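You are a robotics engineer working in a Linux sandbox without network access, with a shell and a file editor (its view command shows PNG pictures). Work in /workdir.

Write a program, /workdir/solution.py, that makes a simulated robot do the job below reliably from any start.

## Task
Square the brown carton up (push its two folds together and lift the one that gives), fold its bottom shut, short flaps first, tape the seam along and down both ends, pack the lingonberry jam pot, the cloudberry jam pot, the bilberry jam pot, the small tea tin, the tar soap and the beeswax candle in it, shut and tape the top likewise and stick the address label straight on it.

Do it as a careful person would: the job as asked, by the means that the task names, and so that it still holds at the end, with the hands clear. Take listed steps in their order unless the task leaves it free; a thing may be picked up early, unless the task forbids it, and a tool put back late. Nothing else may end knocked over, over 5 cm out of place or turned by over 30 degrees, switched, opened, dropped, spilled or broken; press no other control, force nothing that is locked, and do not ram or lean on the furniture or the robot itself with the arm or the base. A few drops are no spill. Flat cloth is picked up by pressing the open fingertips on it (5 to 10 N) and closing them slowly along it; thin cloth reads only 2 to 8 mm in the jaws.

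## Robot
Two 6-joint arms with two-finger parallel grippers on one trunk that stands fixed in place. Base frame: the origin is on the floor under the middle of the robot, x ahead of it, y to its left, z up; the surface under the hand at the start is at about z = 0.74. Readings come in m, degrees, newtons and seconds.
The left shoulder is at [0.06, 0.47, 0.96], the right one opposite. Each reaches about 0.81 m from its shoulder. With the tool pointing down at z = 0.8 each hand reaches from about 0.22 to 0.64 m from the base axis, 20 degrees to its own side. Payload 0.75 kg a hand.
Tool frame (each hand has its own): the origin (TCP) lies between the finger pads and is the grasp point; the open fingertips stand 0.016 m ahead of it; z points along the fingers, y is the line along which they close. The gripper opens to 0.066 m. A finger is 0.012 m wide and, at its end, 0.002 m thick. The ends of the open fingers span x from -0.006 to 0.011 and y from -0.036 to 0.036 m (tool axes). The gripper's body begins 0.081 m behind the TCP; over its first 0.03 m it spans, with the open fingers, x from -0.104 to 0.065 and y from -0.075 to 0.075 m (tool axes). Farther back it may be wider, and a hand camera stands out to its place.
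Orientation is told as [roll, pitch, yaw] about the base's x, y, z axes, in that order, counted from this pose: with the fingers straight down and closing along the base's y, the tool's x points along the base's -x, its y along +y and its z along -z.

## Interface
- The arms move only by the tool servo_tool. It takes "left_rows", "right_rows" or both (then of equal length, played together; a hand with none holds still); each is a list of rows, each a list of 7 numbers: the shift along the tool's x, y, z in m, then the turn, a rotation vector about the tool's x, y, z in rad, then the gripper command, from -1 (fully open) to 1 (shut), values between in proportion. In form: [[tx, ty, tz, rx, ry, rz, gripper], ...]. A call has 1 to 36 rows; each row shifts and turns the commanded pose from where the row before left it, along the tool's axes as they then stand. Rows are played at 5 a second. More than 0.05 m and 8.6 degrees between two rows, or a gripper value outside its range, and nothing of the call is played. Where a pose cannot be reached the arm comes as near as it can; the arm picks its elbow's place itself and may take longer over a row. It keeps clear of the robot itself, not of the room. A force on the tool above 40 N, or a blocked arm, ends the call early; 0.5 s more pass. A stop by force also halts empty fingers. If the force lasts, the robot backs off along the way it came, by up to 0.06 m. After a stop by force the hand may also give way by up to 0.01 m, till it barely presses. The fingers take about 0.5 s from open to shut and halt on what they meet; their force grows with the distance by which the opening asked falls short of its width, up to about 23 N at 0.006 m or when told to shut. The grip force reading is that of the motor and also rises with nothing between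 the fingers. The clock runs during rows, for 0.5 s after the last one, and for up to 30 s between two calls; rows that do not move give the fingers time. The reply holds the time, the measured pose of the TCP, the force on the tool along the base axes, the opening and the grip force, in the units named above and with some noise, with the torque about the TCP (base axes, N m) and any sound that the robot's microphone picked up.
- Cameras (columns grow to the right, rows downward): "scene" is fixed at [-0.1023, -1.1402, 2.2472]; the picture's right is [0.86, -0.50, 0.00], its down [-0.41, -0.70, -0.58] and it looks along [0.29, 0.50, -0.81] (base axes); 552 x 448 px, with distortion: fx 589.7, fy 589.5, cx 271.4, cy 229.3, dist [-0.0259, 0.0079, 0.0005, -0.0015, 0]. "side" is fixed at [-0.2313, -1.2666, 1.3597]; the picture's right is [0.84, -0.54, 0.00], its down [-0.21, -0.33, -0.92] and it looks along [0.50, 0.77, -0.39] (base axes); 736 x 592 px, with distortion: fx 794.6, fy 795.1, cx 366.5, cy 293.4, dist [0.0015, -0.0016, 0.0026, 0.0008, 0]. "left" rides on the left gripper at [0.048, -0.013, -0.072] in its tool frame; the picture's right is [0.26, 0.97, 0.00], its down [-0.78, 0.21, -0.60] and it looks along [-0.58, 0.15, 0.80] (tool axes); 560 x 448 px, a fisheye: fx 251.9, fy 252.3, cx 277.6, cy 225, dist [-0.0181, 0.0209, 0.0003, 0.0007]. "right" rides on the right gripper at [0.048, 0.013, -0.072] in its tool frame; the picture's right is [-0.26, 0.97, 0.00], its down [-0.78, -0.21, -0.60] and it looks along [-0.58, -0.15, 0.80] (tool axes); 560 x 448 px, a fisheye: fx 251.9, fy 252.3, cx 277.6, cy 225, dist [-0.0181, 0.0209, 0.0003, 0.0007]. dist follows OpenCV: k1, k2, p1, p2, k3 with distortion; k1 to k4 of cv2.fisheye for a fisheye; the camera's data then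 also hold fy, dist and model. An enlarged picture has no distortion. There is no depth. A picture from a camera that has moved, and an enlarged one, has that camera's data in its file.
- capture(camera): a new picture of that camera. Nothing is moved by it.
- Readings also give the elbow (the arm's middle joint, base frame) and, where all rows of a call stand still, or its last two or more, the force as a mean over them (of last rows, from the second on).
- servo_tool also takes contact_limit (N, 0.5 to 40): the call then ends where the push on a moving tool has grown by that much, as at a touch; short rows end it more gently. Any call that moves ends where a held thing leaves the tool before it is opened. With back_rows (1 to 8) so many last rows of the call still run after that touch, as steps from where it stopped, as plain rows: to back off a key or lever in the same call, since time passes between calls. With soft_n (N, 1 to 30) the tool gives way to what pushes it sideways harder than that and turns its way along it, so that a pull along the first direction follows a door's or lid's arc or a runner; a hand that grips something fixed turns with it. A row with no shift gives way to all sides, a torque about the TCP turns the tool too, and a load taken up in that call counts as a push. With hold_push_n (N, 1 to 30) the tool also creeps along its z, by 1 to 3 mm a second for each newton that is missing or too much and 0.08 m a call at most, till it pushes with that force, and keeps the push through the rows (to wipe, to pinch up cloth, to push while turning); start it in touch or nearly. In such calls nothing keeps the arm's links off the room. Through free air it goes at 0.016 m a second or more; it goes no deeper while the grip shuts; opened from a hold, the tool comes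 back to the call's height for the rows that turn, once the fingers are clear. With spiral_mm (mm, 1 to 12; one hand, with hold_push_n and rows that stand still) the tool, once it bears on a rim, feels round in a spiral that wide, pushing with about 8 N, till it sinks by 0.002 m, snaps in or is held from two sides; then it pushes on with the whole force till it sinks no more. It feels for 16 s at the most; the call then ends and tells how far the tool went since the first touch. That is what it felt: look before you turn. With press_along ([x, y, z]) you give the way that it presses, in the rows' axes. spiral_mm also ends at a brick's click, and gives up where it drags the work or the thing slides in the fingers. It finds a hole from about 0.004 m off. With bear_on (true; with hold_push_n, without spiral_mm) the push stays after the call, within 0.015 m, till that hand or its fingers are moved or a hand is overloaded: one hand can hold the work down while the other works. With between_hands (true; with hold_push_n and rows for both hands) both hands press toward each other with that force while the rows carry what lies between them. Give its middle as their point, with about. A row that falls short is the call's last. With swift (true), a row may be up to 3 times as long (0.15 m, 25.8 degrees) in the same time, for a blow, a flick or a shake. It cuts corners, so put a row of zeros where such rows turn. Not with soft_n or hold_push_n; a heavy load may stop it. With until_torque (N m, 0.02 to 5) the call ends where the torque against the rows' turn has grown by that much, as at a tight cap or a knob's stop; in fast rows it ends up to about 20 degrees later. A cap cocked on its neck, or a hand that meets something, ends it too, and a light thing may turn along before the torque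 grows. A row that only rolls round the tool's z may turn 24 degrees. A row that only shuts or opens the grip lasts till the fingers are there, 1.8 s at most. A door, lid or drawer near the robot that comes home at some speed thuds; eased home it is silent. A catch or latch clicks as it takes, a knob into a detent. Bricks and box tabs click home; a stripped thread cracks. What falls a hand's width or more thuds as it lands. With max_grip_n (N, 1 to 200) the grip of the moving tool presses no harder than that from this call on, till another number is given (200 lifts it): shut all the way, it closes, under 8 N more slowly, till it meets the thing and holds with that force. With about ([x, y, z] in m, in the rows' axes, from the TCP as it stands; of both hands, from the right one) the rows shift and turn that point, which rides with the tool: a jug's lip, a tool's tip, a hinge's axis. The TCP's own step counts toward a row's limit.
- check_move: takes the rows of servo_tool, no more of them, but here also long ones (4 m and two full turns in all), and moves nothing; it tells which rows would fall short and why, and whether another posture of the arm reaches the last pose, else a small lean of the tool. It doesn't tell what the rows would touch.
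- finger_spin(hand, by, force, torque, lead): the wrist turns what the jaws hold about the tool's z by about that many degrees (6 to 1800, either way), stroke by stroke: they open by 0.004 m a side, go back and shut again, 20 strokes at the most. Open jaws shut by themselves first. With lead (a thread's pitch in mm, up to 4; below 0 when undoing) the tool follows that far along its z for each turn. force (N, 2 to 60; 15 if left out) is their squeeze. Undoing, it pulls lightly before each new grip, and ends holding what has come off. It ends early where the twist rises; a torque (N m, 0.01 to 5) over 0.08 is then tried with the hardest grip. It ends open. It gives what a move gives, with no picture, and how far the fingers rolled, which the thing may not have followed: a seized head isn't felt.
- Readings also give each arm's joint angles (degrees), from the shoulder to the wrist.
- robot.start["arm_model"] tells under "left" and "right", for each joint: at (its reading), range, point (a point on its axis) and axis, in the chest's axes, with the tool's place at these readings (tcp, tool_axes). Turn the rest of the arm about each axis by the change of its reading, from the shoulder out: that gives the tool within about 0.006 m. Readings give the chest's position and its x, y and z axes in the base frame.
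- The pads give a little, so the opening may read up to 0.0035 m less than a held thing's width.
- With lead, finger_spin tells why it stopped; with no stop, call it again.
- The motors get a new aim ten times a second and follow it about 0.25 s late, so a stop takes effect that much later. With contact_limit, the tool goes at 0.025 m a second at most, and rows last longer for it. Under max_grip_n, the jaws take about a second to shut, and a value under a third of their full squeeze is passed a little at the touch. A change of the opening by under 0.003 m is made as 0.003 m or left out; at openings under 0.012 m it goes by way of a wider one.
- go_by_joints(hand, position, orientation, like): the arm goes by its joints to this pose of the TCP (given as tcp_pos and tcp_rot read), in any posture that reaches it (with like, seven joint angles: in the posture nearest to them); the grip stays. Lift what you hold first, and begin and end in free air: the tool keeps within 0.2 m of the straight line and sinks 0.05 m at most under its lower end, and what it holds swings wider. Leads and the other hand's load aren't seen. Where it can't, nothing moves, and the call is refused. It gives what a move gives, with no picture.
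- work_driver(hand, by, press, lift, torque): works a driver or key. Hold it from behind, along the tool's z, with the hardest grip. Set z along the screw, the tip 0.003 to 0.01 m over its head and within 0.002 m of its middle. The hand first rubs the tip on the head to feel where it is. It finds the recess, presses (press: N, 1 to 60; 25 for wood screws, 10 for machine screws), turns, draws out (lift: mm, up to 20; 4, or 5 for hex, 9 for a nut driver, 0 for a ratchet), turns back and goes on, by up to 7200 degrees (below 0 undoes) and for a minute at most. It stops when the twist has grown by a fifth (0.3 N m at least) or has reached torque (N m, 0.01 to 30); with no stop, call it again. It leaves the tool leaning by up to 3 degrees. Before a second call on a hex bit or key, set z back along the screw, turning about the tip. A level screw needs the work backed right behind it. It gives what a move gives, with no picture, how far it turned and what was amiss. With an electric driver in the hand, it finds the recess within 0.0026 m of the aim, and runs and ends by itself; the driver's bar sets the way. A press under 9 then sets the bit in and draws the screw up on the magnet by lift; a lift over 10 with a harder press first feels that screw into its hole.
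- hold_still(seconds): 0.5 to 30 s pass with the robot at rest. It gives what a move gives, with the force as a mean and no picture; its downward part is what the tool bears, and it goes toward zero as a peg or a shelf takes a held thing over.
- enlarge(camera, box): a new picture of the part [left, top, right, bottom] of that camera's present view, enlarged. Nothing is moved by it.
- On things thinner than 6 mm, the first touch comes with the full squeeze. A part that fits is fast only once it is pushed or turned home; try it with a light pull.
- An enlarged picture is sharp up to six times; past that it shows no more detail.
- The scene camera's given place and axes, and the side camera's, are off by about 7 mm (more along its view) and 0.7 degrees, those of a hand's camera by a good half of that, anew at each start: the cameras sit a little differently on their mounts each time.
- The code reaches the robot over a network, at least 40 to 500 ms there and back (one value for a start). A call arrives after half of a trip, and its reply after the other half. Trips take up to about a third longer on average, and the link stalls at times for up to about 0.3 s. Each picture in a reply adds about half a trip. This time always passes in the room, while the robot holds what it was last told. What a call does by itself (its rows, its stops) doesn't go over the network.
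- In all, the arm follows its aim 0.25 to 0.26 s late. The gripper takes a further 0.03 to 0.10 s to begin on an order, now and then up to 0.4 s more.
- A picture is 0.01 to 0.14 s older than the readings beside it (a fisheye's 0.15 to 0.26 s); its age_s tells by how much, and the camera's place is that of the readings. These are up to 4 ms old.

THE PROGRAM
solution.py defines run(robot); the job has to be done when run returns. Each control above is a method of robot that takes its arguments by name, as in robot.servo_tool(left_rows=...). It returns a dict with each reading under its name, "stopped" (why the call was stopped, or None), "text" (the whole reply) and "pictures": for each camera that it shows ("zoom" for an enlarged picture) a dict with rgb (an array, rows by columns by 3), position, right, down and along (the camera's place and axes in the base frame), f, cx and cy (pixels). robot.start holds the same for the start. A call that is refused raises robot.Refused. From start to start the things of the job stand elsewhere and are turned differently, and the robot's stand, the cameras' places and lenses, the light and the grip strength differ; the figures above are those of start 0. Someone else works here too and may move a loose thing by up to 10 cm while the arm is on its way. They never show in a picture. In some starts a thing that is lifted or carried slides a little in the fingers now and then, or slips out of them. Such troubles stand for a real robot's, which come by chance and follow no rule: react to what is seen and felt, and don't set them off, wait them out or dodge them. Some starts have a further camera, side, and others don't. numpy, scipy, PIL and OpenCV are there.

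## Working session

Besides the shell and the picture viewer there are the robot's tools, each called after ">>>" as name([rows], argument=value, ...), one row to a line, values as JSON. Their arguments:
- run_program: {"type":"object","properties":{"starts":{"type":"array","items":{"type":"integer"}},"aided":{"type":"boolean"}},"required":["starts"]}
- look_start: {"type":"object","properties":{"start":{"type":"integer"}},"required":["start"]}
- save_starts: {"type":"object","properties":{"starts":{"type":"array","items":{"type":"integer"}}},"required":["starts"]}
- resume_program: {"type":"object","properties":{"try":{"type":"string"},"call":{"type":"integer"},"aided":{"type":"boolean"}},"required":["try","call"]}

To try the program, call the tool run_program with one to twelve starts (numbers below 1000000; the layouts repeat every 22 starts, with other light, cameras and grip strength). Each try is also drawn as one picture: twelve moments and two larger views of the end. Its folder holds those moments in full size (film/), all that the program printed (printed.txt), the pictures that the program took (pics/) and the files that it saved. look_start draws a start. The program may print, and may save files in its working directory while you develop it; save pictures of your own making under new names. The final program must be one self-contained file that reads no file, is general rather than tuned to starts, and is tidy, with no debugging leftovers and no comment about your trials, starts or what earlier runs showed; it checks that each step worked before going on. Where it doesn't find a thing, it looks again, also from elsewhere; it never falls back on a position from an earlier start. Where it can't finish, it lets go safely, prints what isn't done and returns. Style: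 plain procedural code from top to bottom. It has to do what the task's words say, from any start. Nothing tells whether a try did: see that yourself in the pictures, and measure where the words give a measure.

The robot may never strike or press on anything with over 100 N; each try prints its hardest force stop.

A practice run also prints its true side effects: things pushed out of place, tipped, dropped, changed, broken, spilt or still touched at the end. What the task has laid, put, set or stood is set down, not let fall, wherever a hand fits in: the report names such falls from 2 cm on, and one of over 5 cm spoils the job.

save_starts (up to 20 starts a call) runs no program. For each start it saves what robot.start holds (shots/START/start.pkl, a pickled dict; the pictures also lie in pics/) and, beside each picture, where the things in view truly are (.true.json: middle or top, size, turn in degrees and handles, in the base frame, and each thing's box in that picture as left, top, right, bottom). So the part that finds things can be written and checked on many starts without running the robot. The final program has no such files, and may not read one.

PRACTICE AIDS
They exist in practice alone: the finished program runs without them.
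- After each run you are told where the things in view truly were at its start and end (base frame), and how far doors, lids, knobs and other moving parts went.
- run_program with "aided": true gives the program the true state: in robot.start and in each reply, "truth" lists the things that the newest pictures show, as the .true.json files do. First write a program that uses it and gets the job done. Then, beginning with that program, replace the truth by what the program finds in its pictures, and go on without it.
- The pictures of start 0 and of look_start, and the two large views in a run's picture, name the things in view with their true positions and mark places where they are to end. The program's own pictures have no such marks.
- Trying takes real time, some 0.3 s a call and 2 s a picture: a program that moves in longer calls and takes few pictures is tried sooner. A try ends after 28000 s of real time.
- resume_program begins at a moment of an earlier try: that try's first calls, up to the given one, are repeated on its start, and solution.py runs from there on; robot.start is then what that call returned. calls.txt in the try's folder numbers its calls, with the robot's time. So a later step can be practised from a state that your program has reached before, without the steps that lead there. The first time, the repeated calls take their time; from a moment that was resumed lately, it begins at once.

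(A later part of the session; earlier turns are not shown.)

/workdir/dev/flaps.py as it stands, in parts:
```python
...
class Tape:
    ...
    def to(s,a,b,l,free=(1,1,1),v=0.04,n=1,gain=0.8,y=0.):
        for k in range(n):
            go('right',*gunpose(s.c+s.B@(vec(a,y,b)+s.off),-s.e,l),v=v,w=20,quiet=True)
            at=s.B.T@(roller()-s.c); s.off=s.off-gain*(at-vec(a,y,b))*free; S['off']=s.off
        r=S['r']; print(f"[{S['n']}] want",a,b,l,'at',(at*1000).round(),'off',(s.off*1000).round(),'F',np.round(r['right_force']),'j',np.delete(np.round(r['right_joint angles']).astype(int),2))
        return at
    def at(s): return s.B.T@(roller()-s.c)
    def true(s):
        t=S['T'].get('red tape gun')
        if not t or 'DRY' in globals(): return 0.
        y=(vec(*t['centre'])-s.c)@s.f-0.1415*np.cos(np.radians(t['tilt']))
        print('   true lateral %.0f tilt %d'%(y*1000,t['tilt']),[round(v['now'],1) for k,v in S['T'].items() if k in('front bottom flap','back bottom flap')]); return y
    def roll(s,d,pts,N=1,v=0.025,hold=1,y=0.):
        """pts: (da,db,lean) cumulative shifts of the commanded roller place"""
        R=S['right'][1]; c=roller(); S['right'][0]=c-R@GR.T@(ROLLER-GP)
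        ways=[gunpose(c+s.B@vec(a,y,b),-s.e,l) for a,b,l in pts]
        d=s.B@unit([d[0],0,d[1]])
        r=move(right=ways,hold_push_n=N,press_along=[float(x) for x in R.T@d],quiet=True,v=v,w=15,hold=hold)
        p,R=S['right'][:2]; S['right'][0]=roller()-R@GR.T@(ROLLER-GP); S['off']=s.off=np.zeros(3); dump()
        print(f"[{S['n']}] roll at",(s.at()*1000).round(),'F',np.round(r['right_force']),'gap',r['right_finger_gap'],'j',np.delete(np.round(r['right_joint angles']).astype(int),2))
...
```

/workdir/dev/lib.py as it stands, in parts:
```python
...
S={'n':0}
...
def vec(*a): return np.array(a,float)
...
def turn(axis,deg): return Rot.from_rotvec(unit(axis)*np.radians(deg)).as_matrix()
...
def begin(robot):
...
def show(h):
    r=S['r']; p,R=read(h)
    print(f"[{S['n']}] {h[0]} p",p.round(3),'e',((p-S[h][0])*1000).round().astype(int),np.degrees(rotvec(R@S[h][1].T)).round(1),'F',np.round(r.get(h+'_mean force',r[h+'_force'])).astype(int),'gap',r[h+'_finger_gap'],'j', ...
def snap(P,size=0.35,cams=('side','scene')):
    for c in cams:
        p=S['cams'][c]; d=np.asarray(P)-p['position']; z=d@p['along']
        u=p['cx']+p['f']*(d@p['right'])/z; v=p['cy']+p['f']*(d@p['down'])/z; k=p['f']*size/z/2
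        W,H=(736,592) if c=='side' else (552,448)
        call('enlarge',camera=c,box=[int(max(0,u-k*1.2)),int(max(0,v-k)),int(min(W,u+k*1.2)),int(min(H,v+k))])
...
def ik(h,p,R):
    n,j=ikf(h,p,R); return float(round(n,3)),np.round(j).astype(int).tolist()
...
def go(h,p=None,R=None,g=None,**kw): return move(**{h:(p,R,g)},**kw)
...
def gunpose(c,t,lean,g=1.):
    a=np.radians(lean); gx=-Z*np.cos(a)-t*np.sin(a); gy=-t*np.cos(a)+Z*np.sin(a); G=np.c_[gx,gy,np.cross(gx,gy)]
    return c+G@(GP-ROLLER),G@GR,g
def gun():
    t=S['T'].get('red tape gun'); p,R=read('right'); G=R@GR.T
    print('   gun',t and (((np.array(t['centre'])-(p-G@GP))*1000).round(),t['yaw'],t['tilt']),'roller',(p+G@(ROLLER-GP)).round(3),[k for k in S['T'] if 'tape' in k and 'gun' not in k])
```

```bash
cd /workdir; for r in 011 012 013 014 015 018; do echo "#### $r"; d=$(ls -d runs/${r}_*); sed -n '/^def run/,$p' $d/solution.py | cut -c1-260; echo; grep -n "RESUME=" $d/solution.py | cut -c1-60; head -3 $d/calls.txt; done; cat dev/build.py dev/dry.py dev/geo.py
```

```text
#### 011
def run(robot):
    begin(robot)
    O,ex,ey=carton(); az=np.degrees(np.arctan2(ex[1],ex[0]))
    A=O-0.107*ex; B=O+0.105*ex+0.003*Z
    RL=down(az,46,az)
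    pl=A-0.012*ex-0.02*ey+0.011*Z-0.016*RL[:,2]
    move(left=[(read('left')[0]+0.02*Z-0.01*ex,),(pl+0.02*Z-0.005*ex,RL),(pl,)],v=0.06)
    def arc(a): a=np.radians(a); return B+0.15*(np.cos(a)*ex+np.sin(a)*Z)+0.012*ex+0.002*Z-0.01*ey
    move(right=[(arc(16)+0.02*ex+0.04*Z,),(arc(16)+0.02*ex,)],v=0.06)
    move(right=[(arc(a),) for a in range(16,61,9)],v=0.06); snap(O+0.07*Z,0.4,['side']); angles()
    move(right=[(arc(a),) for a in range(70,96,5)],v=0.06,hold=3); show('left'); snap(O+0.07*Z,0.4,['side']); angles()
    move(right=[(arc(a)+0.02*ex,) for a in (90,75,60,45,30)],v=0.06,hold=5); snap(O+0.07*Z,0.4,['side']); angles()

1:RESUME=b'\x80\x04\x95\xbe"\x00\x00\x00\x00\x00\x00}\x94(\x
1 2.4 s servo_tool
2 3.6 s servo_tool
3 4.9 s servo_tool
#### 012
def run(robot):
    begin(robot)
    O,ex,ey=carton(); az=np.degrees(np.arctan2(ex[1],ex[0]))
    A=O-0.107*ex; B=O+0.105*ex+0.003*Z
    RL=down(az,46,az); RR=down(az+180,25,az+180)
    pl=A-0.012*ex-0.02*ey+0.011*Z-0.016*RL[:,2]
    move(left=[(read('left')[0]+0.02*Z-0.01*ex,),(pl+0.02*Z-0.005*ex,RL),(pl,),(pl+0.008*ex,)],v=0.06)
    def arc(a): a=np.radians(a); return B+0.15*(np.cos(a)*ex+np.sin(a)*Z)+0.002*ex-0.004*Z-0.01*ey
    move(right=[(arc(16)+0.03*ex+0.04*Z,RR),(arc(16)+0.03*ex,)],v=0.06)
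    move(right=[(arc(a),) for a in range(16,61,9)],v=0.06); snap(O+0.07*Z,0.4,['side']); angles()
    move(right=[(arc(a),) for a in range(70,96,5)],v=0.06,hold=3); show('left'); snap(O+0.07*Z,0.4,['side']); angles()
    move(right=[(arc(a)+0.03*ex,) for a in (90,75,60,45,30)],v=0.06,hold=5); snap(O+0.07*Z,0.4,['side']); angles()

1:RESUME=b'\x80\x04\x95\xbe"\x00\x00\x00\x00\x00\x00}\x94(\x
1 2.4 s servo_tool
2 3.6 s servo_tool
3 4.9 s servo_tool
#### 013
def run(robot):
    begin(robot)
    O,ex,ey=carton(); az=np.degrees(np.arctan2(ex[1],ex[0]))
    A=O-0.107*ex
    RL=down(az,46,az)
    pl=A-0.012*ex-0.02*ey+0.011*Z-0.016*RL[:,2]
    move(left=[(read('left')[0]+0.02*Z-0.01*ex,),(pl+0.02*Z-0.005*ex,RL),(pl,),(pl+0.008*ex,)],v=0.06)
    def arc(th,out=0.):
        t=np.radians(th); c=vec(0.21+0.15*np.cos(t),0.15*np.sin(t)); e=np.arctan2(c[1],c[0])+np.radians(2); r=np.hypot(*c)+out
        R=down(az+180,20-np.degrees(e),az+180)
        return A+r*(np.cos(e)*ex+np.sin(e)*Z)-0.01*ey+0.009*R[:,0]-0.002*Z,R
    p,R=arc(12,0.03)
    move(right=[(p+0.04*Z,R),(p,)],v=0.06)
    move(right=[arc(a,-0.006) for a in range(14,61,9)],v=0.06); snap(O+0.07*Z,0.4,['side']); angles()
    move(right=[arc(a,-0.006) for a in range(70,91,5)],v=0.06,hold=3); show('left'); snap(O+0.07*Z,0.4,['side']); angles()
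    move(right=[arc(a,o) for a,o in ((80,0),(70,0),(60,0.003),(50,0.01),(45,0.03))],v=0.06,hold=5); snap(O+0.07*Z,0.4,['side']); angles()

1:RESUME=b'\x80\x04\x95\xbe"\x00\x00\x00\x00\x00\x00}\x94(\x
1 2.4 s servo_tool
2 3.6 s servo_tool
3 4.9 s servo_tool
#### 014
def run(robot):
    begin(robot)
    O,ex,ey=carton(); az=np.degrees(np.arctan2(ex[1],ex[0]))
    A=O-0.107*ex
    def arc(th,out=0.):
        t=np.radians(th); c=vec(0.21+0.15*np.cos(t),0.15*np.sin(t)); e=np.arctan2(c[1],c[0])+np.radians(2); r=np.hypot(*c)+out
        R=down(az+180,20-np.degrees(e),az+180)
        return A+r*(np.cos(e)*ex+np.sin(e)*Z)-0.01*ey+0.009*R[:,0]-0.002*Z,R
    def ang():
        call('enlarge',camera='side',box=[250,200,600,480]); print(S['r']['t'],{k:t['now'] for k,t in S['T'].items() if 'now' in t and 'wall' in k})
    call('hold_still',seconds=30); show('left'); show('right')
    call('hold_still',seconds=30); show('left'); show('right'); ang()
    move(right=[arc(a,o) for a,o in ((80,0),(70,0),(60,0.003),(50,0.01),(45,0.03))],v=0.06,hold=5); ang()
    call('hold_still',seconds=20); ang()

1:RESUME=b'\x80\x04\x95\x0f#\x00\x00\x00\x00\x00\x00}\x94(\x
1 2.4 s servo_tool
2 3.6 s servo_tool
3 4.9 s servo_tool
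#### 015
def run(robot):
    begin(robot)
    O,ex,ey=carton(); az=np.degrees(np.arctan2(ex[1],ex[0]))
    def ang(pic=True):
        snap(O+0.07*Z,0.45,['side']); print(S['r']['t'],{k:t['now'] for k,t in S['T'].items() if 'now' in t and 'wall' in k},S['T']['brown carton'].get('centre'),S['T']['brown carton']['yaw'],S['T']['brown carton'].get('tilt'))
    go('right',S['right'][0]+0.1*ex+0.08*Z)
    go('left',S['left'][0]+0.11*ex-0.025*X+0.001*Z,v=0.05); ang()
    O,ex,ey=carton(); B=O+0.105*ex+0.002*Z
    gap=0.04
    def vb(th,pre=0.,back=0.):
        t=np.radians(th); r=np.cos(t)*ex+np.sin(t)*Z; z=-(np.cos(t/2)*ex+np.sin(t/2)*Z)
        d=(gap/2)/np.tan(t/2)-0.003/np.sin(t/2)
        R=frame(z,np.cross(z,ey)); 
        return B+(0.15-pre)*r+(d-0.016-back)*z,R,grip_for(gap)
    for a in (35,90,150): print(ik('right',*vb(a)[:2]))
    p,R,g=vb(36,0,0.09)
    move(right=[(p+0.05*Z,R,-1.),(p,R,-1.),vb(36,0,0.02)[:2]+(-1.,)],v=0.1); ang()
    move(right=[vb(a,0.003) for a in range(40,81,10)],v=0.06); show('left'); ang()
    move(right=[vb(85,0.010),vb(88,0.014)],v=0.06); show('left'); ang()
    go('left',S['left'][0]-0.15*ex+0.06*Z,v=0.1); ang()
    move(right=[vb(a,0.012) for a in range(95,121,5)],v=0.06); ang()
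    move(right=[vb(a,0.008) for a in range(125,151,5)],v=0.06,hold=10); ang()
    move(right=[vb(a,0.002) for a in range(145,80,-10)]+[vb(75,0,0.05)],v=0.06); ang()

1:RESUME=b'\x80\x04\x95\x18#\x00\x00\x00\x00\x00\x00}\x94(\x
1 2.4 s servo_tool
2 3.6 s servo_tool
3 4.9 s servo_tool
#### 018
def run(robot):
    begin(robot)
    O,ex,ey=carton(); az=np.degrees(np.arctan2(ex[1],ex[0]))
    def ang(pic=True):
        snap(O+0.07*Z,0.45,['side']); print(S['r']['t'],{k:t['now'] for k,t in S['T'].items() if 'now' in t and 'wall' in k},S['T']['brown carton'].get('centre'),S['T']['brown carton']['yaw'],S['T']['brown carton'].get('tilt'))
    B=O+0.105*ex+0.002*Z
    def vb(th,pre=0.,off=0*Z):
        t=np.radians(th); r=np.cos(t)*ex+np.sin(t)*Z
        C=B+(0.15-pre)*r+0.003*Z+0.001*ex
        R=down(az+180,-np.interp(th,[30,70,90,125,150],[0,15,38,38,25]),az+180)
        return C+0.009*R[:,0]+off,R,-1.
    for a in (35,90,120,150): print(ik('right',*vb(a)[:2]))
    move(right=[vb(32,0,0.04*ex+0.05*Z),vb(32,0,0.02*ex)],v=0.1)
    move(right=[vb(a,0.003) for a in range(35,86,5)],v=0.06); show('left'); ang()
    move(right=[vb(90,0.010),vb(94,0.016)],v=0.06); show('left'); ang()
    go('left',S['left'][0]-0.15*ex+0.06*Z,v=0.1); ang()
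    move(right=[vb(a,0.014) for a in range(95,121,5)],v=0.06); ang()
    move(right=[vb(a,0.010) for a in range(125,151,5)],v=0.06,hold=10); ang()
    move(right=[vb(a,0.002) for a in range(145,80,-10)]+[vb(85,0,0.02*Z+0.02*ex),vb(70,0,0.03*Z+0.05*ex)],v=0.06); ang()

1:RESUME=b'\x80\x04\x95\xab"\x00\x00\x00\x00\x00\x00}\x94(\x
1 2.4 s servo_tool
2 3.6 s servo_tool
3 4.9 s servo_tool
import sys,pickle,glob
exp=sys.argv[1]; res=None
if len(sys.argv)>2:
    d=glob.glob(f'/workdir/runs/{sys.argv[2]}*')[0]; n=int(sys.argv[3])
    f=open(glob.glob(d+'/**/state.pk',recursive=True)[0],'rb')
    while True:
        try: S=pickle.load(f)
        except EOFError: break
        if S['n']==n: res=pickle.dumps(S)
    assert res; print(d)
open('/workdir/solution.py','w').write(f'RESUME={res!r}\n'+open('/workdir/dev/lib.py').read()+'\n'+open('/workdir/dev/flaps.py').read()+'\n'+open(exp).read())
# dry run of solution.py with an ideal robot (no physics): catches code errors and joint limits
import sys,os,numpy as np,tempfile
sys.path.insert(0,'/workdir/dev'); import coll
src=open('/workdir/solution.py').read(); os.chdir(tempfile.mkdtemp()); G={'DRY':1}; exec(src,G); S=G['S']
class Robot:
    class Refused(Exception): pass
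    def __init__(s):
        s.start=None
        if not G['RESUME']:
            import pickle; sys.path.insert(0,'/workdir/dev'); import geo
            s.start=pickle.load(open(f'/workdir/shots/{sys.argv[1]}/start.pkl','rb')); s.start['truth']=list(geo.truth(sys.argv[1]).values())
    def reply(s): return dict(S['r'],text='t:',stopped=None,pictures={})
    def servo_tool(s,left_rows=None,right_rows=None,**k):
        r=s.reply()
        for h,rows in (('left',left_rows),('right',right_rows)):
            if rows:
                p,R=S[h][:2]; q=G['joints_now'](h); best=(9,)
                for w in rows:
                    assert np.linalg.norm(w[:3])<=0.0501 and np.degrees(np.linalg.norm(w[3:6]))<=8.61 and abs(w[6])<=1
                    p=p+R@w[:3]; R=R@G['Rot'].from_rotvec(w[3:6]).as_matrix(); q=G['joints_near'](h,p,R,q)[1]
                    if 'OBST' in S:
                        B=coll.box(*S['OBST']); best=min(best,min((round(coll.dist(X,b),3),k,n) for k,X in coll.cloud((p,R,w[6]),h).items() for n,b in B.items()))
                if best[0]<0.03: print('   near',S['n'],h,*best)
                r[h+'_tcp_pos']=p; r[h+'_tcp_rot']=G['rpy_of'](R); r[h+'_joint angles']=np.insert(q*(np.array([-1,1,1,-1,1,-1]) if h=='left' else 1),2,0)
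        return r
    def go_by_joints(s,hand,position,orientation,like):
        r=s.reply(); r[hand+'_tcp_pos']=position; r[hand+'_tcp_rot']=orientation; r[hand+'_joint angles']=like; return r
    def __getattr__(s,n): return lambda **k: s.reply()
if len(sys.argv)<3 and os.environ.get('V') is None:
    G['show']=lambda h:None; G['ang']=lambda *a,**k:None
try: G['run'](Robot()); print('dry ok',S['n'])
except SystemExit: print('dry ABORT at',S['n']); import traceback; print([f'{f.name}:{f.line[:90]}' for f in traceback.extract_tb(sys.exc_info()[2]) if f.line][1:]); print([(f.name,f.lineno) for f in traceback.extract_tb(sys.exc_info()[2])][1:])
import numpy as np, cv2, json, glob, pickle
from scipy.spatial.transform import Rotation as Rot
def cam_axes(p): return np.array([p['right'],p['down'],p['along']],float)
def project(p,X):
    d=(np.atleast_2d(X)-np.array(p['position']))@cam_axes(p).T
    fy=p.get('fy',p['f'])
    if p.get('model')=='fisheye':
        r=np.hypot(d[:,0],d[:,1])+1e-12; th=np.arctan2(r,d[:,2]); k=p['dist']
        td=th*(1+k[0]*th**2+k[1]*th**4+k[2]*th**6+k[3]*th**8)
        x,y=d[:,0]*td/r,d[:,1]*td/r
    else:
        x,y=d[:,0]/d[:,2],d[:,1]/d[:,2]
        if p.get('model')=='radial':
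            k=p['dist']; r2=x*x+y*y; s=1+k[0]*r2+k[1]*r2*r2
            x,y=x*s+2*k[2]*x*y+k[3]*(r2+2*x*x), y*s+k[2]*(r2+2*y*y)+2*k[3]*x*y
    return np.c_[p['cx']+p['f']*x,p['cy']+fy*y]
def rays(p,uv):
    uv=np.atleast_2d(uv).astype(float)
    x=(uv[:,0]-p['cx'])/p['f']; y=(uv[:,1]-p['cy'])/p.get('fy',p['f'])
    if p.get('model')=='fisheye':
        td=np.hypot(x,y)+1e-12; th=td.copy(); k=p['dist']
        for _ in range(8): th=td/(1+k[0]*th**2+k[1]*th**4+k[2]*th**6+k[3]*th**8)
        d=np.c_[x/td*np.sin(th),y/td*np.sin(th),np.cos(th)]
    else:
        if p.get('model')=='radial':
            k=p['dist']; x0,y0=x,y
            for _ in range(6):
                r2=x*x+y*y; s=1+k[0]*r2+k[1]*r2*r2
                x,y=(x0-2*k[2]*x*y-k[3]*(r2+2*x*x))/s,(y0-k[2]*(r2+2*y*y)-2*k[3]*x*y)/s
        d=np.c_[x,y,np.ones_like(x)]; d/=np.linalg.norm(d,axis=1)[:,None]
    return d@cam_axes(p)
def on_plane(p,uv,z):
    d=rays(p,uv); o=np.array(p['position'])
    return o+d*((z-o[2])/d[:,2])[:,None]
def topview(p,x0,x1,y0,y1,z,res):
    xs=np.arange(x1,x0,-res); ys=np.arange(y1,y0,-res)
    X,Y=np.meshgrid(xs,ys,indexing='ij')
    uv=project(p,np.c_[X.ravel(),Y.ravel(),np.full(X.size,z)]).reshape(X.shape+(2,)).astype(np.float32)
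    return cv2.remap(p['rgb'],uv[...,0],uv[...,1],cv2.INTER_LINEAR)
def load(f):
    p=json.load(open(f[:-4]+'.json')); p['rgb']=cv2.imread(f)[...,::-1].copy(); return p
def truth(s):
    T={}
    for f in glob.glob(f'/workdir/shots/{s}/pics/*.true.json'):
        for t in json.load(open(f))['things']: T.setdefault(t['name'],t)
    return T
```

View /workdir/start0/pics/000_scene.png

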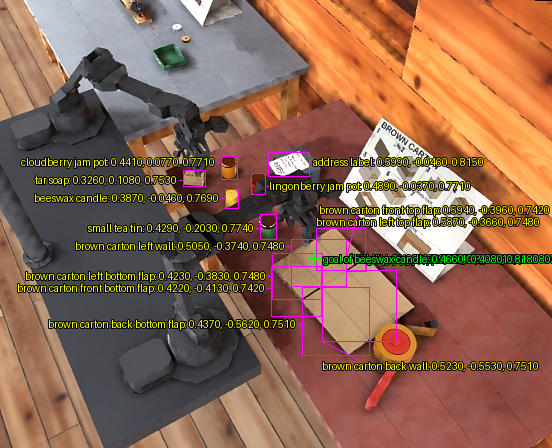

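View /workdir/start0/pics/000_side.png

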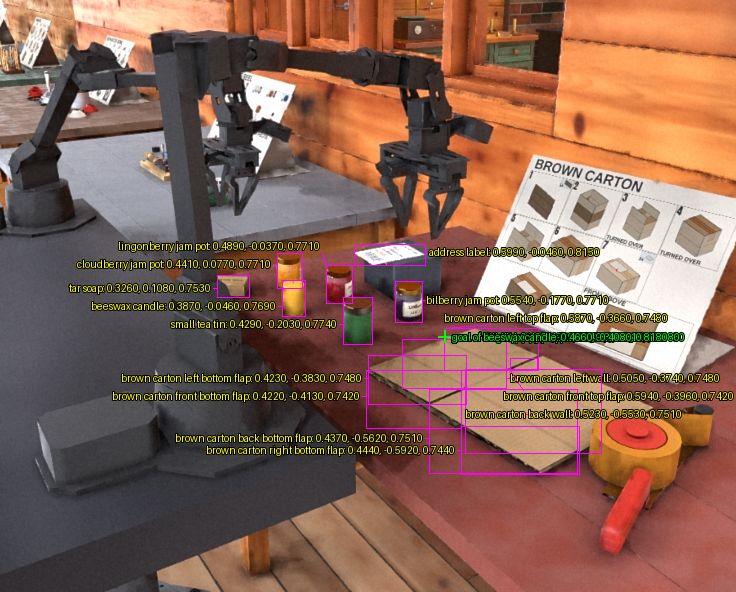

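```bash
cd /workdir; for r in 052 055 056 057 058 059; do echo "#### $r"; d=$(ls -d runs/${r}_*); sed -n '/^def run/,$p' $d/solution.py | cut -c1-260; done; cat runs/059_start11/printed.txt | cut -c1-220 | tail -40
```

```text
#### 052
def run(robot):
    begin(robot)
    c=vec(0.365,-0.0635,0.914); e=turn(Z,-4)@X; f=np.cross(Z,e); S.pop('off',None); T=Tape(c,e)
    def look(a=0.09,cams=('side',),s=0.2): snap(c+a*e,s,cams); gun(); print('  at',(T.B.T@(roller()-c)*1000).round())
    q=vec(0.505,-0.51,0.769); G=turn(Z,-11); p=q+G@GP
    for d in (0,2,-2,4,-4,6,-6):
        R=turn(Z,d)@G@GR0; js=[ikf('right',p+h*Z,R)[1][5] for h in (0,0.06,0.12,0.2)]
        print(d,np.round(js))
        if max(np.abs(js))<172 and min(js)*max(js)>0: break
    jump('right',p+0.12*Z,R); go('right',p+0.04*Z,quiet=True); d=p+0.04*Z-read('right')[0]; go('right',p+d,v=0.08); snap(q,0.4)
    go('right',g=1.,hold=5)
    go('right',p+0.1*Z,v=0.05,quiet=True); go('right',p+0.2*Z,quiet=True); snap(q+0.2*Z,0.5); gun()
    swing('right',*gunpose(c+0.06*e-0.25*f+0.02*Z,-e,10),w=30); snap(c-0.25*f+0.1*Z,0.5); gun()
    T.to(0.07,0.06,10,(0,0,0),v=0.12); T.to(0.07,0.05,10,n=2); look(cams=('side','scene'),s=0.4)
    call('capture',camera='right'); call('capture',camera='left')
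#### 055
def run(robot):
    begin(robot)
    c=vec(0.365,-0.0635,0.914); e=turn(Z,-4)@X; f=np.cross(Z,e); T=Tape(c,e)
    def look(a=0.1,cams=('side',),s=0.15): snap(c+a*e,s,cams); gun()

    T.roll((-1,0),[(0,0.01,3)],N=5,hold=6); look()
    T.roll((-1,0),[(0,-T.at()[2],8)],N=5); look()
    T.roll((-1,-1),[(-0.008,0.008,10)],N=5); look()
    T.roll((0,-1),[(-0.02,0,10)],N=5); look()
    T.roll((0,-1),[(0.01-T.at()[0],0,10)],v=0.04,N=5); look(0.06,('side','scene'),0.2)
#### 056
def run(robot):
    begin(robot)
    c=vec(0.365,-0.0635,0.914); e=turn(Z,-4)@X; f=np.cross(Z,e); T=Tape(c,e)
    def look(a=0.1,cams=('side',),s=0.15): snap(c+a*e+0.03*Z,s,cams); gun(); return T.true()
    T.to(0.128,-0.02,5,(0,0,0),y=0.008); y=look()
    T.roll((-1,0),[(0,0.005,5)],N=2,hold=12,y=-y); y=look()
    T.roll((-1,0),[(0,0.005,5)],N=4,hold=5,y=-y); y=look()
    T.roll((-1,0),[(0,-T.at()[2],8)],N=4,y=-y); y=look()
    T.roll((-1,-1),[(-0.008,0.008,10)],N=4,y=-y-0.005); y=look()
    T.roll((0,-1),[(-0.02,0,10)],N=4,y=-y); y=look()
    T.roll((0,-1),[(0.01-T.at()[0],0,10)],v=0.04,N=4,y=-y); look(0.06,('side','scene'),0.2)
#### 057
def run(robot):
    begin(robot)
    c=vec(0.365,-0.0635,0.914); e=turn(Z,-4)@X; f=np.cross(Z,e); T=Tape(c,e)
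    def look(a=0.05,cams=('side',),s=0.17): snap(c+a*e+0.03*Z,s,cams); gun(); return T.true()
    def both(hs,over,**k): move(left=[both_pose(c-0.002*Z-0.04*e,f,h,10,over=over) for h in hs],**k)
    T.to(0.085,0.025,10,(0,0,0)); y=look()
    T.roll((0,-1),[(0,0,10)],N=4,hold=8,y=-y); y=look()
    T.roll((0,-1),[(0.01-T.at()[0],0,10)],v=0.04,N=4,y=-y); y=look()
    go('left',S['left'][0]+0.06*Z,quiet=True); both([0.04,0.012],-0.052,quiet=True); both([-0.012],-0.052,v=0.04)
    T.roll((0,-1),[(-0.09-T.at()[0],0,10)],v=0.04,N=3,y=-y); y=look(-0.08)
    T.roll((0,-1),[(-0.005,0,30),(-0.01,0,48)],N=2,y=-y); y=look(-0.1)
    T.roll((1,-1),[(-0.012,-0.012,48)],N=2,y=-y); y=look(-0.1)
    T.roll((1,0),[(0,-0.012,48)],N=2,y=-y); y=look(-0.1)
    T.roll((1,0),[(0,-0.04-T.at()[2],48)],N=2,y=-y); y=look(-0.1)
    T.roll((1,0),[(0,0,20)],N=2); y=look(-0.1)
    T.to(-0.15,-0.02,15,(0,0,0)); T.to(-0.15,0.06,10,(0,0,0)); look(-0.1)
#### 058
def run(robot):
    begin(robot)
    c=vec(0.365,-0.0635,0.914); e=turn(Z,-4)@X; f=np.cross(Z,e); T=Tape(c,e)
    def look(a=-0.12,cams=('side',),s=0.19): snap(c+a*e+0.02*Z,s,cams); gun(); return T.true()
    T.roll((0,-1),[(-0.01,0,10)],N=3)
    T.to(-0.105,0.045,10,(0,0,0),y=-0.008); T.to(-0.13,0.03,50,(1,1,1),y=-0.004); T.to(-0.135,0.012,50,(1,1,1),y=-0.004); y=look()
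    T.to(-0.135,-0.008,50,(1,1,1),y=-0.004-y); y=look()
    T.roll((1,0),[(0,0,50)],N=2,y=-y,hold=8); y=look()
    T.roll((1,0),[(0,-0.015,50)],N=3,y=-y); y=look()
    T.roll((1,0),[(0,-0.04-T.at()[2],50)],N=3,y=-y); y=look()
    T.roll((1,0),[(0,0,35)],N=2); y=look()
    T.roll((1,0),[(0,0,22)],N=2); y=look()
    T.to(-0.15,-0.03,22,(0,0,0)); T.to(-0.15,0.06,15,(0,0,0)); look()
#### 059
def run(robot):
    begin(robot)
    c=vec(0.365,-0.0635,0.914); e=turn(Z,-4)@X; f=np.cross(Z,e); T=Tape(c,e)
    def look(a=-0.12,cams=('side',),s=0.13): snap(c+a*e-0.01*Z,s,cams); gun(); return T.true()
    y=-0.005
    for a,b in ((-0.120,-0.012),(-0.113,-0.014),(-0.106,-0.016),(-0.100,-0.018),(-0.104,-0.032),(-0.104,-0.045)):
        T.to(a,b,52,y=y,n=2); look()
    T.to(-0.115,-0.045,30,(0,0,0),y=y); look()
    T.to(-0.15,-0.03,25,(0,0,0)); T.to(-0.15,0.06,15,(0,0,0)); look()
[170] want -0.12 -0.012 52 at [-123.   -4.  -14.] off [15.  2.  7.] F [-2.  0.  1.] j [102  -6 120 -78  45  42]
   gun (array([12., -8., -4.]), 0.0, 92) roller [ 0.242 -0.059  0.9  ] []
   true lateral 1 tilt 92 [90.3, 90.2]
[173] want -0.113 -0.014 52 at [-115.   -4.  -20.] off [19. -0. 16.] F [-4.  5. -5.] j [100  -6 121 -78  43  43]
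   gun (array([10., -8., -8.]), -1.0, 92) roller [ 0.25  -0.06   0.894] []
   true lateral 1 tilt 92 [90.3, 90.2]
  !! ['heard: snap']
[176] want -0.106 -0.016 52 at [-110.   -4.  -18.] off [28. -3. 21.] F [-6. 10. -5.] j [ 98  -7 121 -77  41  42]
   gun (array([  9., -10.,  -9.]), -2.0, 93) roller [ 0.255 -0.059  0.896] []
   true lateral 1 tilt 93 [90.3, 90.2]
  !! ['heard: rip, snap']
[179] want -0.1 -0.018 52 at [-108.   -0.  -17.] off [ 41. -11.  20.] F [-10.  10.  -0.] j [ 96  -9 122 -78  38  42]
   gun (array([  8., -12.,  -9.]), -2.0, 94) roller [ 0.257 -0.056  0.897] []
   true lateral 1 tilt 94 [90.3, 90.2]
[182] want -0.104 -0.032 52 at [-94.  -9. -27.] off [26. -4. 12.] F [-3. -3. -1.] j [ 96  -9 125 -82  38  45]
   gun (array([  9., -10.,  -9.]), -2.0, 94) roller [ 0.27  -0.066  0.887] []
   true lateral -4 tilt 94 [90.3, 90.2]
[185] want -0.104 -0.045 52 at [-95. -10. -44.] off [12.  1.  8.] F [ 0. -1. -1.] j [ 97  -5 126 -86  40  51]
   gun (array([  9., -11.,  -8.]), -3.0, 93) roller [ 0.269 -0.067  0.87 ] []
   true lateral -5 tilt 93 [90.3, 90.2]
[187] want -0.115 -0.045 30 at [-115.  -12.  -55.] off [12.  1.  8.] F [-1.  2. -8.] j [ 80  -9 117 -36  26   7]
   gun (array([  3., -13., -12.]), -10.0, 89) roller [ 0.25  -0.068  0.859] []
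   true lateral -14 tilt 89 [90.3, 90.2]
[189] want -0.15 -0.03 25 at [-145.   -7.  -42.] off [12.  1.  8.] F [  0.   2. -10.] j [ 81 -10 113 -25  30   1]
[190] want -0.15 0.06 15 at [-147.   -4.   59.] off [12.  1.  8.] F [ -3.  -9. -11.] j [ 71  -9  91   3  50 -22]
   gun (array([ -1., -12., -12.]), -13.0, 89) roller [ 0.218 -0.057  0.973] []
   true lateral -7 tilt 89 [90.3, 90.2]
```

```bash
cd /workdir; cat dev/coll.py; cat dev/last.sh dev/mont.py; ls runs/059_start11 | head -40
```

```text
import numpy as np
def blk(x0,x1,y0,y1,z0,z1,s=.005):
    g=np.stack(np.meshgrid(*[np.linspace(a,b,max(2,int(abs(b-a)/s)+1)) for a,b in((x0,x1),(y0,y1),(z0,z1))],indexing='ij'),-1)
    m=np.ones(g.shape[:3],bool); m[1:-1,1:-1,1:-1]=False; return g[m]
def parts(gap,h='right'):
    f=[]
    for z in np.arange(.016,-.069,-.004):
        x0,x1,y0,y1=[np.interp(-z,[-.016,.047,.068],v) for v in([-.004,-.025,-.02],[.008,.028,.02],[0,.005,.006],[.003,.029,.027])]
        for s in(1,-1): f.append(blk(x0,x1,s*(gap/2+y0),s*(gap/2+y1),z,z))
    f=np.vstack(f); c=.013 if h=='right' else -.013
    return dict(tip=f[f[:,2]>0],finger=f[f[:,2]<=0],rail=blk(-.035,.027,-.075,.075,-.068,-.1),cube=blk(.04,.064,c-.01,c+.01,-.066,-.088),
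      dummy=np.vstack([blk(-.112,-.085,-.023,.023,-.095,-.125),blk(-.085,-.04,-.023,.023,-.11,-.135)]),body=np.vstack([blk(-.04,.014,-.025,.025,-.1,-.135),blk(-.024,.024,-.024,.024,-.135,-.23)]))
def panel(o,u,v,lu,lv,t=.002): return (o,np.c_[u,v,np.cross(u,v)],np.array([lu,lv,t]))
def box(c,e,zt,ang):
    Z=np.array([0,0,1.]); f=np.cross(Z,e); P={}
    for k,n,d,w,dz in(('near',e,.107,.0715,-.004),('far',-e,.107,.0715,-.004),('left',-f,.0765,.105,0),('right',f,.0765,.105,0)):
        H=np.array([c[0],c[1],zt+dz])-d*n; a=np.radians(ang.get(k,0)); u=np.cos(a)*Z+np.sin(a)*n; v=np.cross(Z,n)
        P[k]=panel(H+.0375*u,u,v,.0375,w); P[k+'W']=panel(H-.085*Z,Z,v,.085,w+.003)
    return P
def dist(X,p):
    d=np.abs((X-p[0])@p[1])-p[2]; return (np.linalg.norm(np.maximum(d,0),axis=1)+np.minimum(d.max(1),0)).min()
def cloud(pose,h):
    p,R,g=pose; return {k:X@R.T+p for k,X in parts((1-g)/2*.066,h).items()}
def report(pose,h,P,lim=.012):
    return ' '.join(f'{k}-{n}:{d*1000:.0f}' for k,X in cloud(pose,h).items() for n,q in P.items() for d in[dist(X,q)] if d<lim)
def hands(a,b):
    from scipy.spatial import cKDTree
    A,B=cloud(a,'left'),cloud(b,'right'); return min((round(cKDTree(X).query(Y)[0].min(),3),k,n) for k,X in A.items() for n,Y in B.items())
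#!/bin/bash
# montage of my pictures of the newest run: last.sh cols scale [pattern]
d=$(ls -d /workdir/runs/* | tail -1); python3 /workdir/dev/mont.py /workdir/v/a.png $1 $2 $(ls $d/p[0-9]*${3}*.png); echo $d
import sys, cv2, numpy as np
def mont(files, out, cols=3, scale=1.0, labels=None):
    ims=[]
    for i,f in enumerate(files):
        im=cv2.imread(f) if isinstance(f,str) else f
        if im is None: im=np.zeros((448,560,3),np.uint8)
        if scale!=1: im=cv2.resize(im,None,fx=scale,fy=scale,interpolation=cv2.INTER_AREA if scale<1 else cv2.INTER_CUBIC)
        im=im.copy()
        lab=labels[i] if labels else (f[-28:] if isinstance(f,str) else str(i))
        cv2.putText(im,lab,(4,14),0,0.45,(0,0,0),3); cv2.putText(im,lab,(4,14),0,0.45,(0,255,255),1)
        ims.append(im)
    h=max(i.shape[0] for i in ims); w=max(i.shape[1] for i in ims)
    rows=(len(ims)+cols-1)//cols
    M=np.zeros((rows*h,cols*w,3),np.uint8)
    for k,im in enumerate(ims):
        M[(k//cols)*h:(k//cols)*h+im.shape[0],(k%cols)*w:(k%cols)*w+im.shape[1]]=im
    cv2.imwrite(out,M)
if __name__=='__main__':
    mont(sys.argv[4:],sys.argv[1],int(sys.argv[2]),float(sys.argv[3]))
calls.txt
film
film.png
p171_side.json
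p171_side.png
p174_side.json
p174_side.png
p177_side.json
p177_side.png
p180_side.json
p180_side.png
p183_side.json
p183_side.png
p186_side.json
p186_side.png
p188_side.json
p188_side.png
p191_side.json
p191_side.png
pics
printed.txt
solution.py
state.pk
```

```bash
cd /workdir; python3 dev/mont.py v/a.png 4 0.55 runs/059_start11/p1*_side.png; python3 - <<'E'
import cv2
im=cv2.imread('/workdir/start0/pics/000_side.png'); cv2.imwrite('/workdir/v/b.png',cv2.resize(im[140:380,470:736],None,fx=3,fy=3,interpolation=cv2.INTER_CUBIC))
E
ls runs/00[1-6]*/ | head -60
```

```text
runs/003_start0/:
calls.txt
film
film.png
pics
printed.txt
solution.py

runs/004_start0/:
calls.txt
film
film.png
pics
printed.txt
solution.py

runs/005_start11/:
calls.txt
film
film.png
pics
printed.txt
solution.py
state.pk

runs/006_start11/:
calls.txt
film
film.png
p018_right.json
p018_right.png
p020_right.json
p020_right.png
p022_right.json
p022_right.png
p023_right.json
p023_right.png
p025_right.json
p025_right.png
p026_right.json
p026_right.png
p028_right.json
p028_right.png
p029_right.json
p029_right.png
p031_scene.json
p031_scene.png
pics
printed.txt
solution.py
state.pk
```

View /workdir/v/a.png

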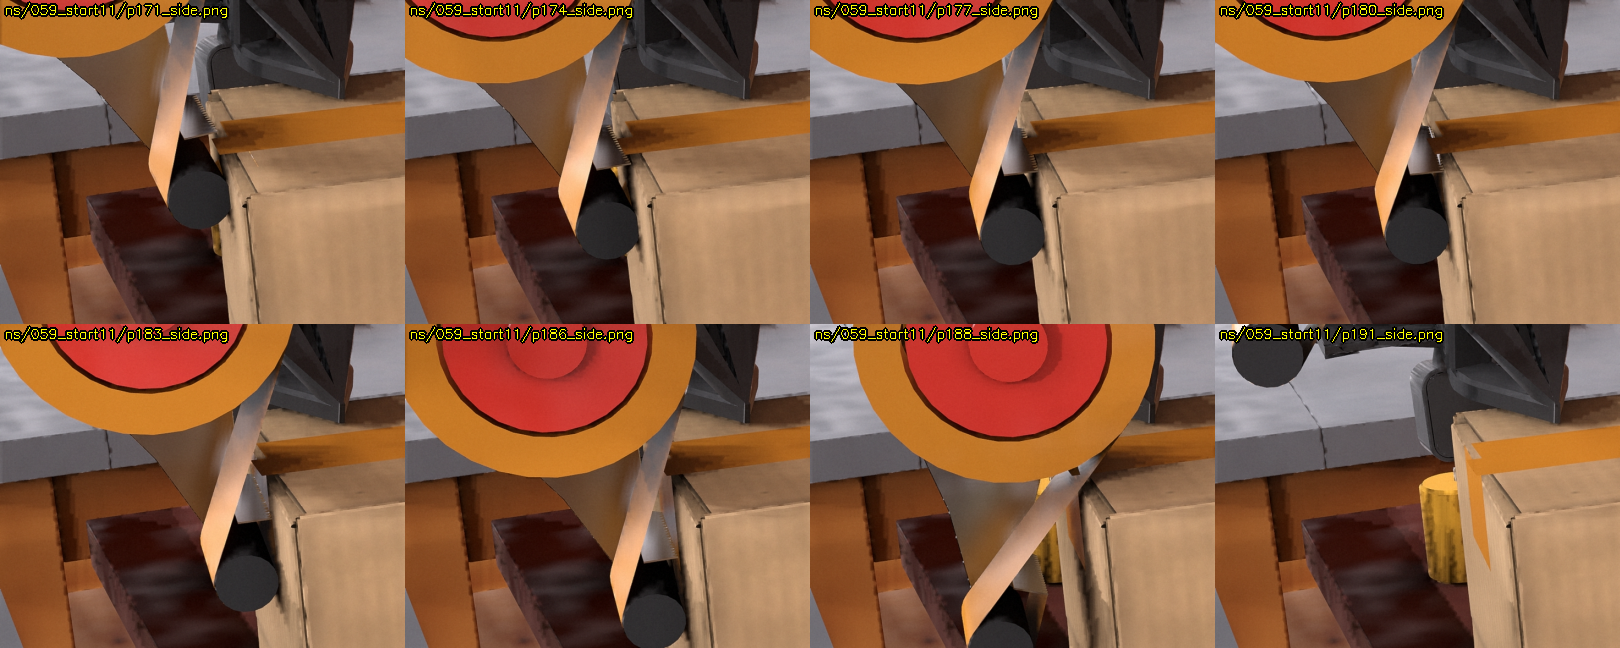

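```bash
cd /workdir; cat > dev/e.py <<'E'
def run(robot):
    begin(robot)
    c=vec(0.365,-0.0635,0.914); e=turn(Z,-4)@X; f=np.cross(Z,e); T=Tape(c,e)
    def look(a=0.11,cams=('side',),s=0.13): snap(c+a*e+0.0*Z,s,cams); gun(); return T.true()
    print(ik('right',*gunpose(c+0.14*e-0.02*Z,-e,20)[:2]))
    go('left',S['left'][0]-0.012*Z,quiet=True); show('left')
    T.to(0.135,0.03,20,n=2); y=look()
    y=-y
    T.to(0.135,-0.012,20,y=y,n=2); look()
    for a in (0.122,0.116,0.110,0.104,0.098):
        T.to(a,-0.012,20,y=y,n=2); look()
    T.to(0.105,0.002,15,y=y); look()
    T.to(0.10,0.012,10,(0,1,0),y=y); look()
    T.roll((0,-1),[(0.01-T.at()[0],0,10)],v=0.04,N=4); look(0.06,('side','scene'),0.2)
E
python3 dev/build.py dev/e.py 052 152 && python3 dev/dry.py | tail -3
```

```text
/workdir/runs/052_start11
[179] roll at [10.  0. 12.] F [-10.  -9. -12.] gap 0.0217 j [ 44   6  83  32  52 -58]
   gun (array([ 65., -16.,  18.]), -12.0, 89) roller [ 0.375 -0.064  0.926] []
dry ok 181
```

>>> resume_program(try="052_start11", call=152, aided=true)

```text
start 11: the program ran to its end; ended at 284 s after 29 calls; force stops 0; side effects: parcel back bottom is still touched; parcel gun is still touched; picture: runs/060_start11/film.png
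truly, at the start (base frame, m): brown carton middle [0.463, -0.125, 0.742], turned -96.0 degrees; lingonberry jam pot middle [0.582, 0.04, 0.771], turned -177.0 degrees; brown carton inside top [0.422, -0.121, 0.818], turned -96.0 degrees; cloudberry jam pot middle [0.36, 0.078, 0.771], turned 178.0 degrees; bilberry jam pot middle [0.352, 0.171, 0.771], turned 70.0 degrees; small tea tin middle [0.45, 0.185, 0.774], turned -1.0 degrees; tar soap middle [0.494, 0.282, 0.753], turned -86.0 degrees; beeswax candle middle [0.452, 0.042, 0.769], turned -46.0 degrees; address label middle [0.625, 0.159, 0.815], turned -93.0 degrees; brown carton left bottom flap middle [0.384, -0.087, 0.748], turned to 0.0 degrees (shut 90.0, open 0.0); brown carton front bottom flap middle [0.378, -0.117, 0.742], turned to 0.0 degrees (shut 90.0, open 0.0); brown carton left wall middle [0.466, -0.095, 0.748], turned to 2.0 degrees (shut 90.0, open 0.0); brown carton back bottom flap middle [0.363, -0.266, 0.751], turned to 0.0 degrees (shut 90.0, open 0.0); brown carton right bottom flap middle [0.364, -0.296, 0.744], turned to -0.0 degrees (shut 90.0, open 0.0); brown carton back wall middle [0.449, -0.274, 0.751], turned to 178.0 degrees (shut 90.0, open 0.0); brown carton right wall middle [0.446, -0.304, 0.744], turned to 2.0 degrees (shut 90.0, open 0.0)
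truly, at the end (base frame, m): brown carton middle [0.361, 0.018, 0.864], turned -179.0 degrees; lingonberry jam pot middle [0.592, 0.039, 0.771], turned 179.0 degrees; brown carton inside top [0.362, -0.059, 0.906], turned -179.0 degrees; cloudberry jam pot middle [0.418, 0.371, 0.771], turned 176.0 degrees; bilberry jam pot middle [0.352, 0.171, 0.771], turned 70.0 degrees; small tea tin middle [0.45, 0.185, 0.774], turned -1.0 degrees; tar soap middle [0.494, 0.282, 0.753], turned -86.0 degrees; beeswax candle middle [0.331, 0.297, 0.769], turned -47.0 degrees; address label middle [0.625, 0.159, 0.815], turned -93.0 degrees; brown carton right bottom flap middle [0.29, -0.061, 0.908], turned to 90.0 degrees (shut 90.0, open 0.0); brown carton back bottom flap middle [0.356, -0.097, 0.912], turned to 90.3 degrees (shut 90.0, open 0.0); brown carton right wall middle [0.252, -0.06, 0.864], turned to 87.6 degrees (shut 90.0, open 0.0); red tape gun middle [0.415, -0.067, 1.075], turned 3.0 degrees; brown carton front bottom flap middle [0.361, -0.02, 0.912], turned to 90.0 degrees (shut 90.0, open 0.0); brown carton back wall middle [0.357, -0.135, 0.864], turned to 92.4 degrees (shut 90.0, open 0.0); brown carton left bottom flap middle [0.427, -0.056, 0.908], turned to 90.0 degrees (shut 90.0, open 0.0)
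truly, parts that move: brown carton left bottom flap turns from 90 (shut) to 0 (open) degrees: 0 at the start, 0 to 90 on the way, 90 at the end; brown carton front bottom flap turns from 90 (shut) to 0 (open) degrees: 0 at the start, 0 to 90 on the way, 90 at the end; brown carton left wall turns from 90 (shut) to 0 (open) degrees: 2 at the start, 2 to 2 on the way, 2 at the end; brown carton back bottom flap turns from 90 (shut) to 0 (open) degrees: 0 at the start, 0 to 90.3 on the way, 90.3 at the end; brown carton right bottom flap turns from 90 (shut) to 0 (open) degrees: -0 at the start, -0 to 90 on the way, 90 at the end; brown carton back wall turns from 90 (shut) to 0 (open) degrees: 178 at the start, 92.4 to 178 on the way, 92.4 at the end; brown carton right wall turns from 90 (shut) to 0 (open) degrees: 2 at the start, 2 to 87.6 on the way, 87.6 at the end
(0.512, [37, 16, 76, 36, 46, -73])
[153] l p [ 0.308 -0.075  0.926] e [  7 -10  30] [-3.6 -1.   0.6] F [-4  7 23] gap 0.0 j [ 58  29 102 124  29  42]
[155] want 0.135 0.03 20 at [133.   0.  32.] off [ 8.  4. 18.] F [-12.  -9. -12.] j [ 38  19  61  29  59 -62]
   gun (array([ 3., -4., -8.]), 4.0, 91) roller [ 0.497 -0.072  0.946] []
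   true lateral 10 tilt 91 [90.3, 89.6]
[158] want 0.135 -0.012 20 at [135. -11. -17.] off [ 9.  6. 36.] F [ 1.  1. -9.] j [ 36  19  70  32  53 -68]
   gun (array([ 1., -3., -9.]), 2.0, 90) roller [ 0.498 -0.084  0.897] []
   true lateral -2 tilt 90 [90.3, 89.7]
[161] want 0.122 -0.012 20 at [124. -10. -11.] off [ 5.  6. 33.] F [16. 10.  0.] j [ 37  17  71  32  52 -67]
   gun (array([ 2., -4., -9.]), 2.0, 91) roller [ 0.488 -0.083  0.903] []
   true lateral 1 tilt 91 [90.3, 89.7]
[164] want 0.116 -0.012 20 at [124. -14. -10.] off [-8. 13. 30.] F [16.  9. -1.] j [ 38  15  74  30  50 -68]
   gun (array([ 2., -5., -8.]), 0.0, 90) roller [ 0.488 -0.086  0.904] []
   true lateral -5 tilt 90 [90.3, 89.7]
[167] want 0.11 -0.012 20 at [115. -12. -11.] off [-20.  18.  28.] F [17.  9. -2.] j [ 40  13  78  29  48 -67]
   gun (array([ 4., -5., -7.]), -2.0, 89) roller [ 0.479 -0.083  0.903] []
   true lateral -4 tilt 89 [90.3, 89.7]
  !! ['heard: rip']
[170] want 0.104 -0.012 20 at [107. -11. -11.] off [-25.  20.  28.] F [18.  9. -1.] j [ 41  12  80  28  46 -66]
   gun (array([ 6., -5., -6.]), -3.0, 89) roller [ 0.471 -0.082  0.903] []
   true lateral -2 tilt 89 [90.3, 89.7]
[173] want 0.098 -0.012 20 at [ 99. -10. -10.] off [-26.  19.  24.] F [16. 10. -2.] j [ 43  10  82  27  45 -66]
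   gun (array([ 7., -5., -6.]), -2.0, 89) roller [ 0.463 -0.08   0.904] []
   true lateral -1 tilt 89 [90.3, 89.7]
  !! ['heard: rip']
[175] want 0.105 0.002 15 at [79.  4. 13.] off [-5.  8. 15.] F [-9. -8. -6.] j [ 41  14  72  30  54 -61]
   gun (array([ 5., -5., -7.]), 3.0, 91) roller [ 0.444 -0.065  0.927] []
   true lateral 12 tilt 91 [90.3, 89.8]
[177] want 0.1 0.012 10 at [91. -5. 14.] off [-5.  4. 15.] F [-11.  -7.  -8.] j [ 36  20  62  34  63 -60]
   gun (array([ 2., -4., -8.]), 11.0, 92) roller [ 0.455 -0.075  0.928] []
   true lateral 5 tilt 92 [90.3, 89.8]
  !! ['heard: rip']
[179] roll at [22. -2. 13.] F [9. 6. 8.] gap 0.022 j [ 43   8  80  32  53 -58]
   gun (array([ 5., -6., -7.]), 3.0, 91) roller [ 0.386 -0.067  0.927] []
   true lateral 2 tilt 91 [90.3, 90.0]
```

```bash
cd /workdir; dev/last.sh 4 0.55
```

```text
/workdir/runs/060_start11
```

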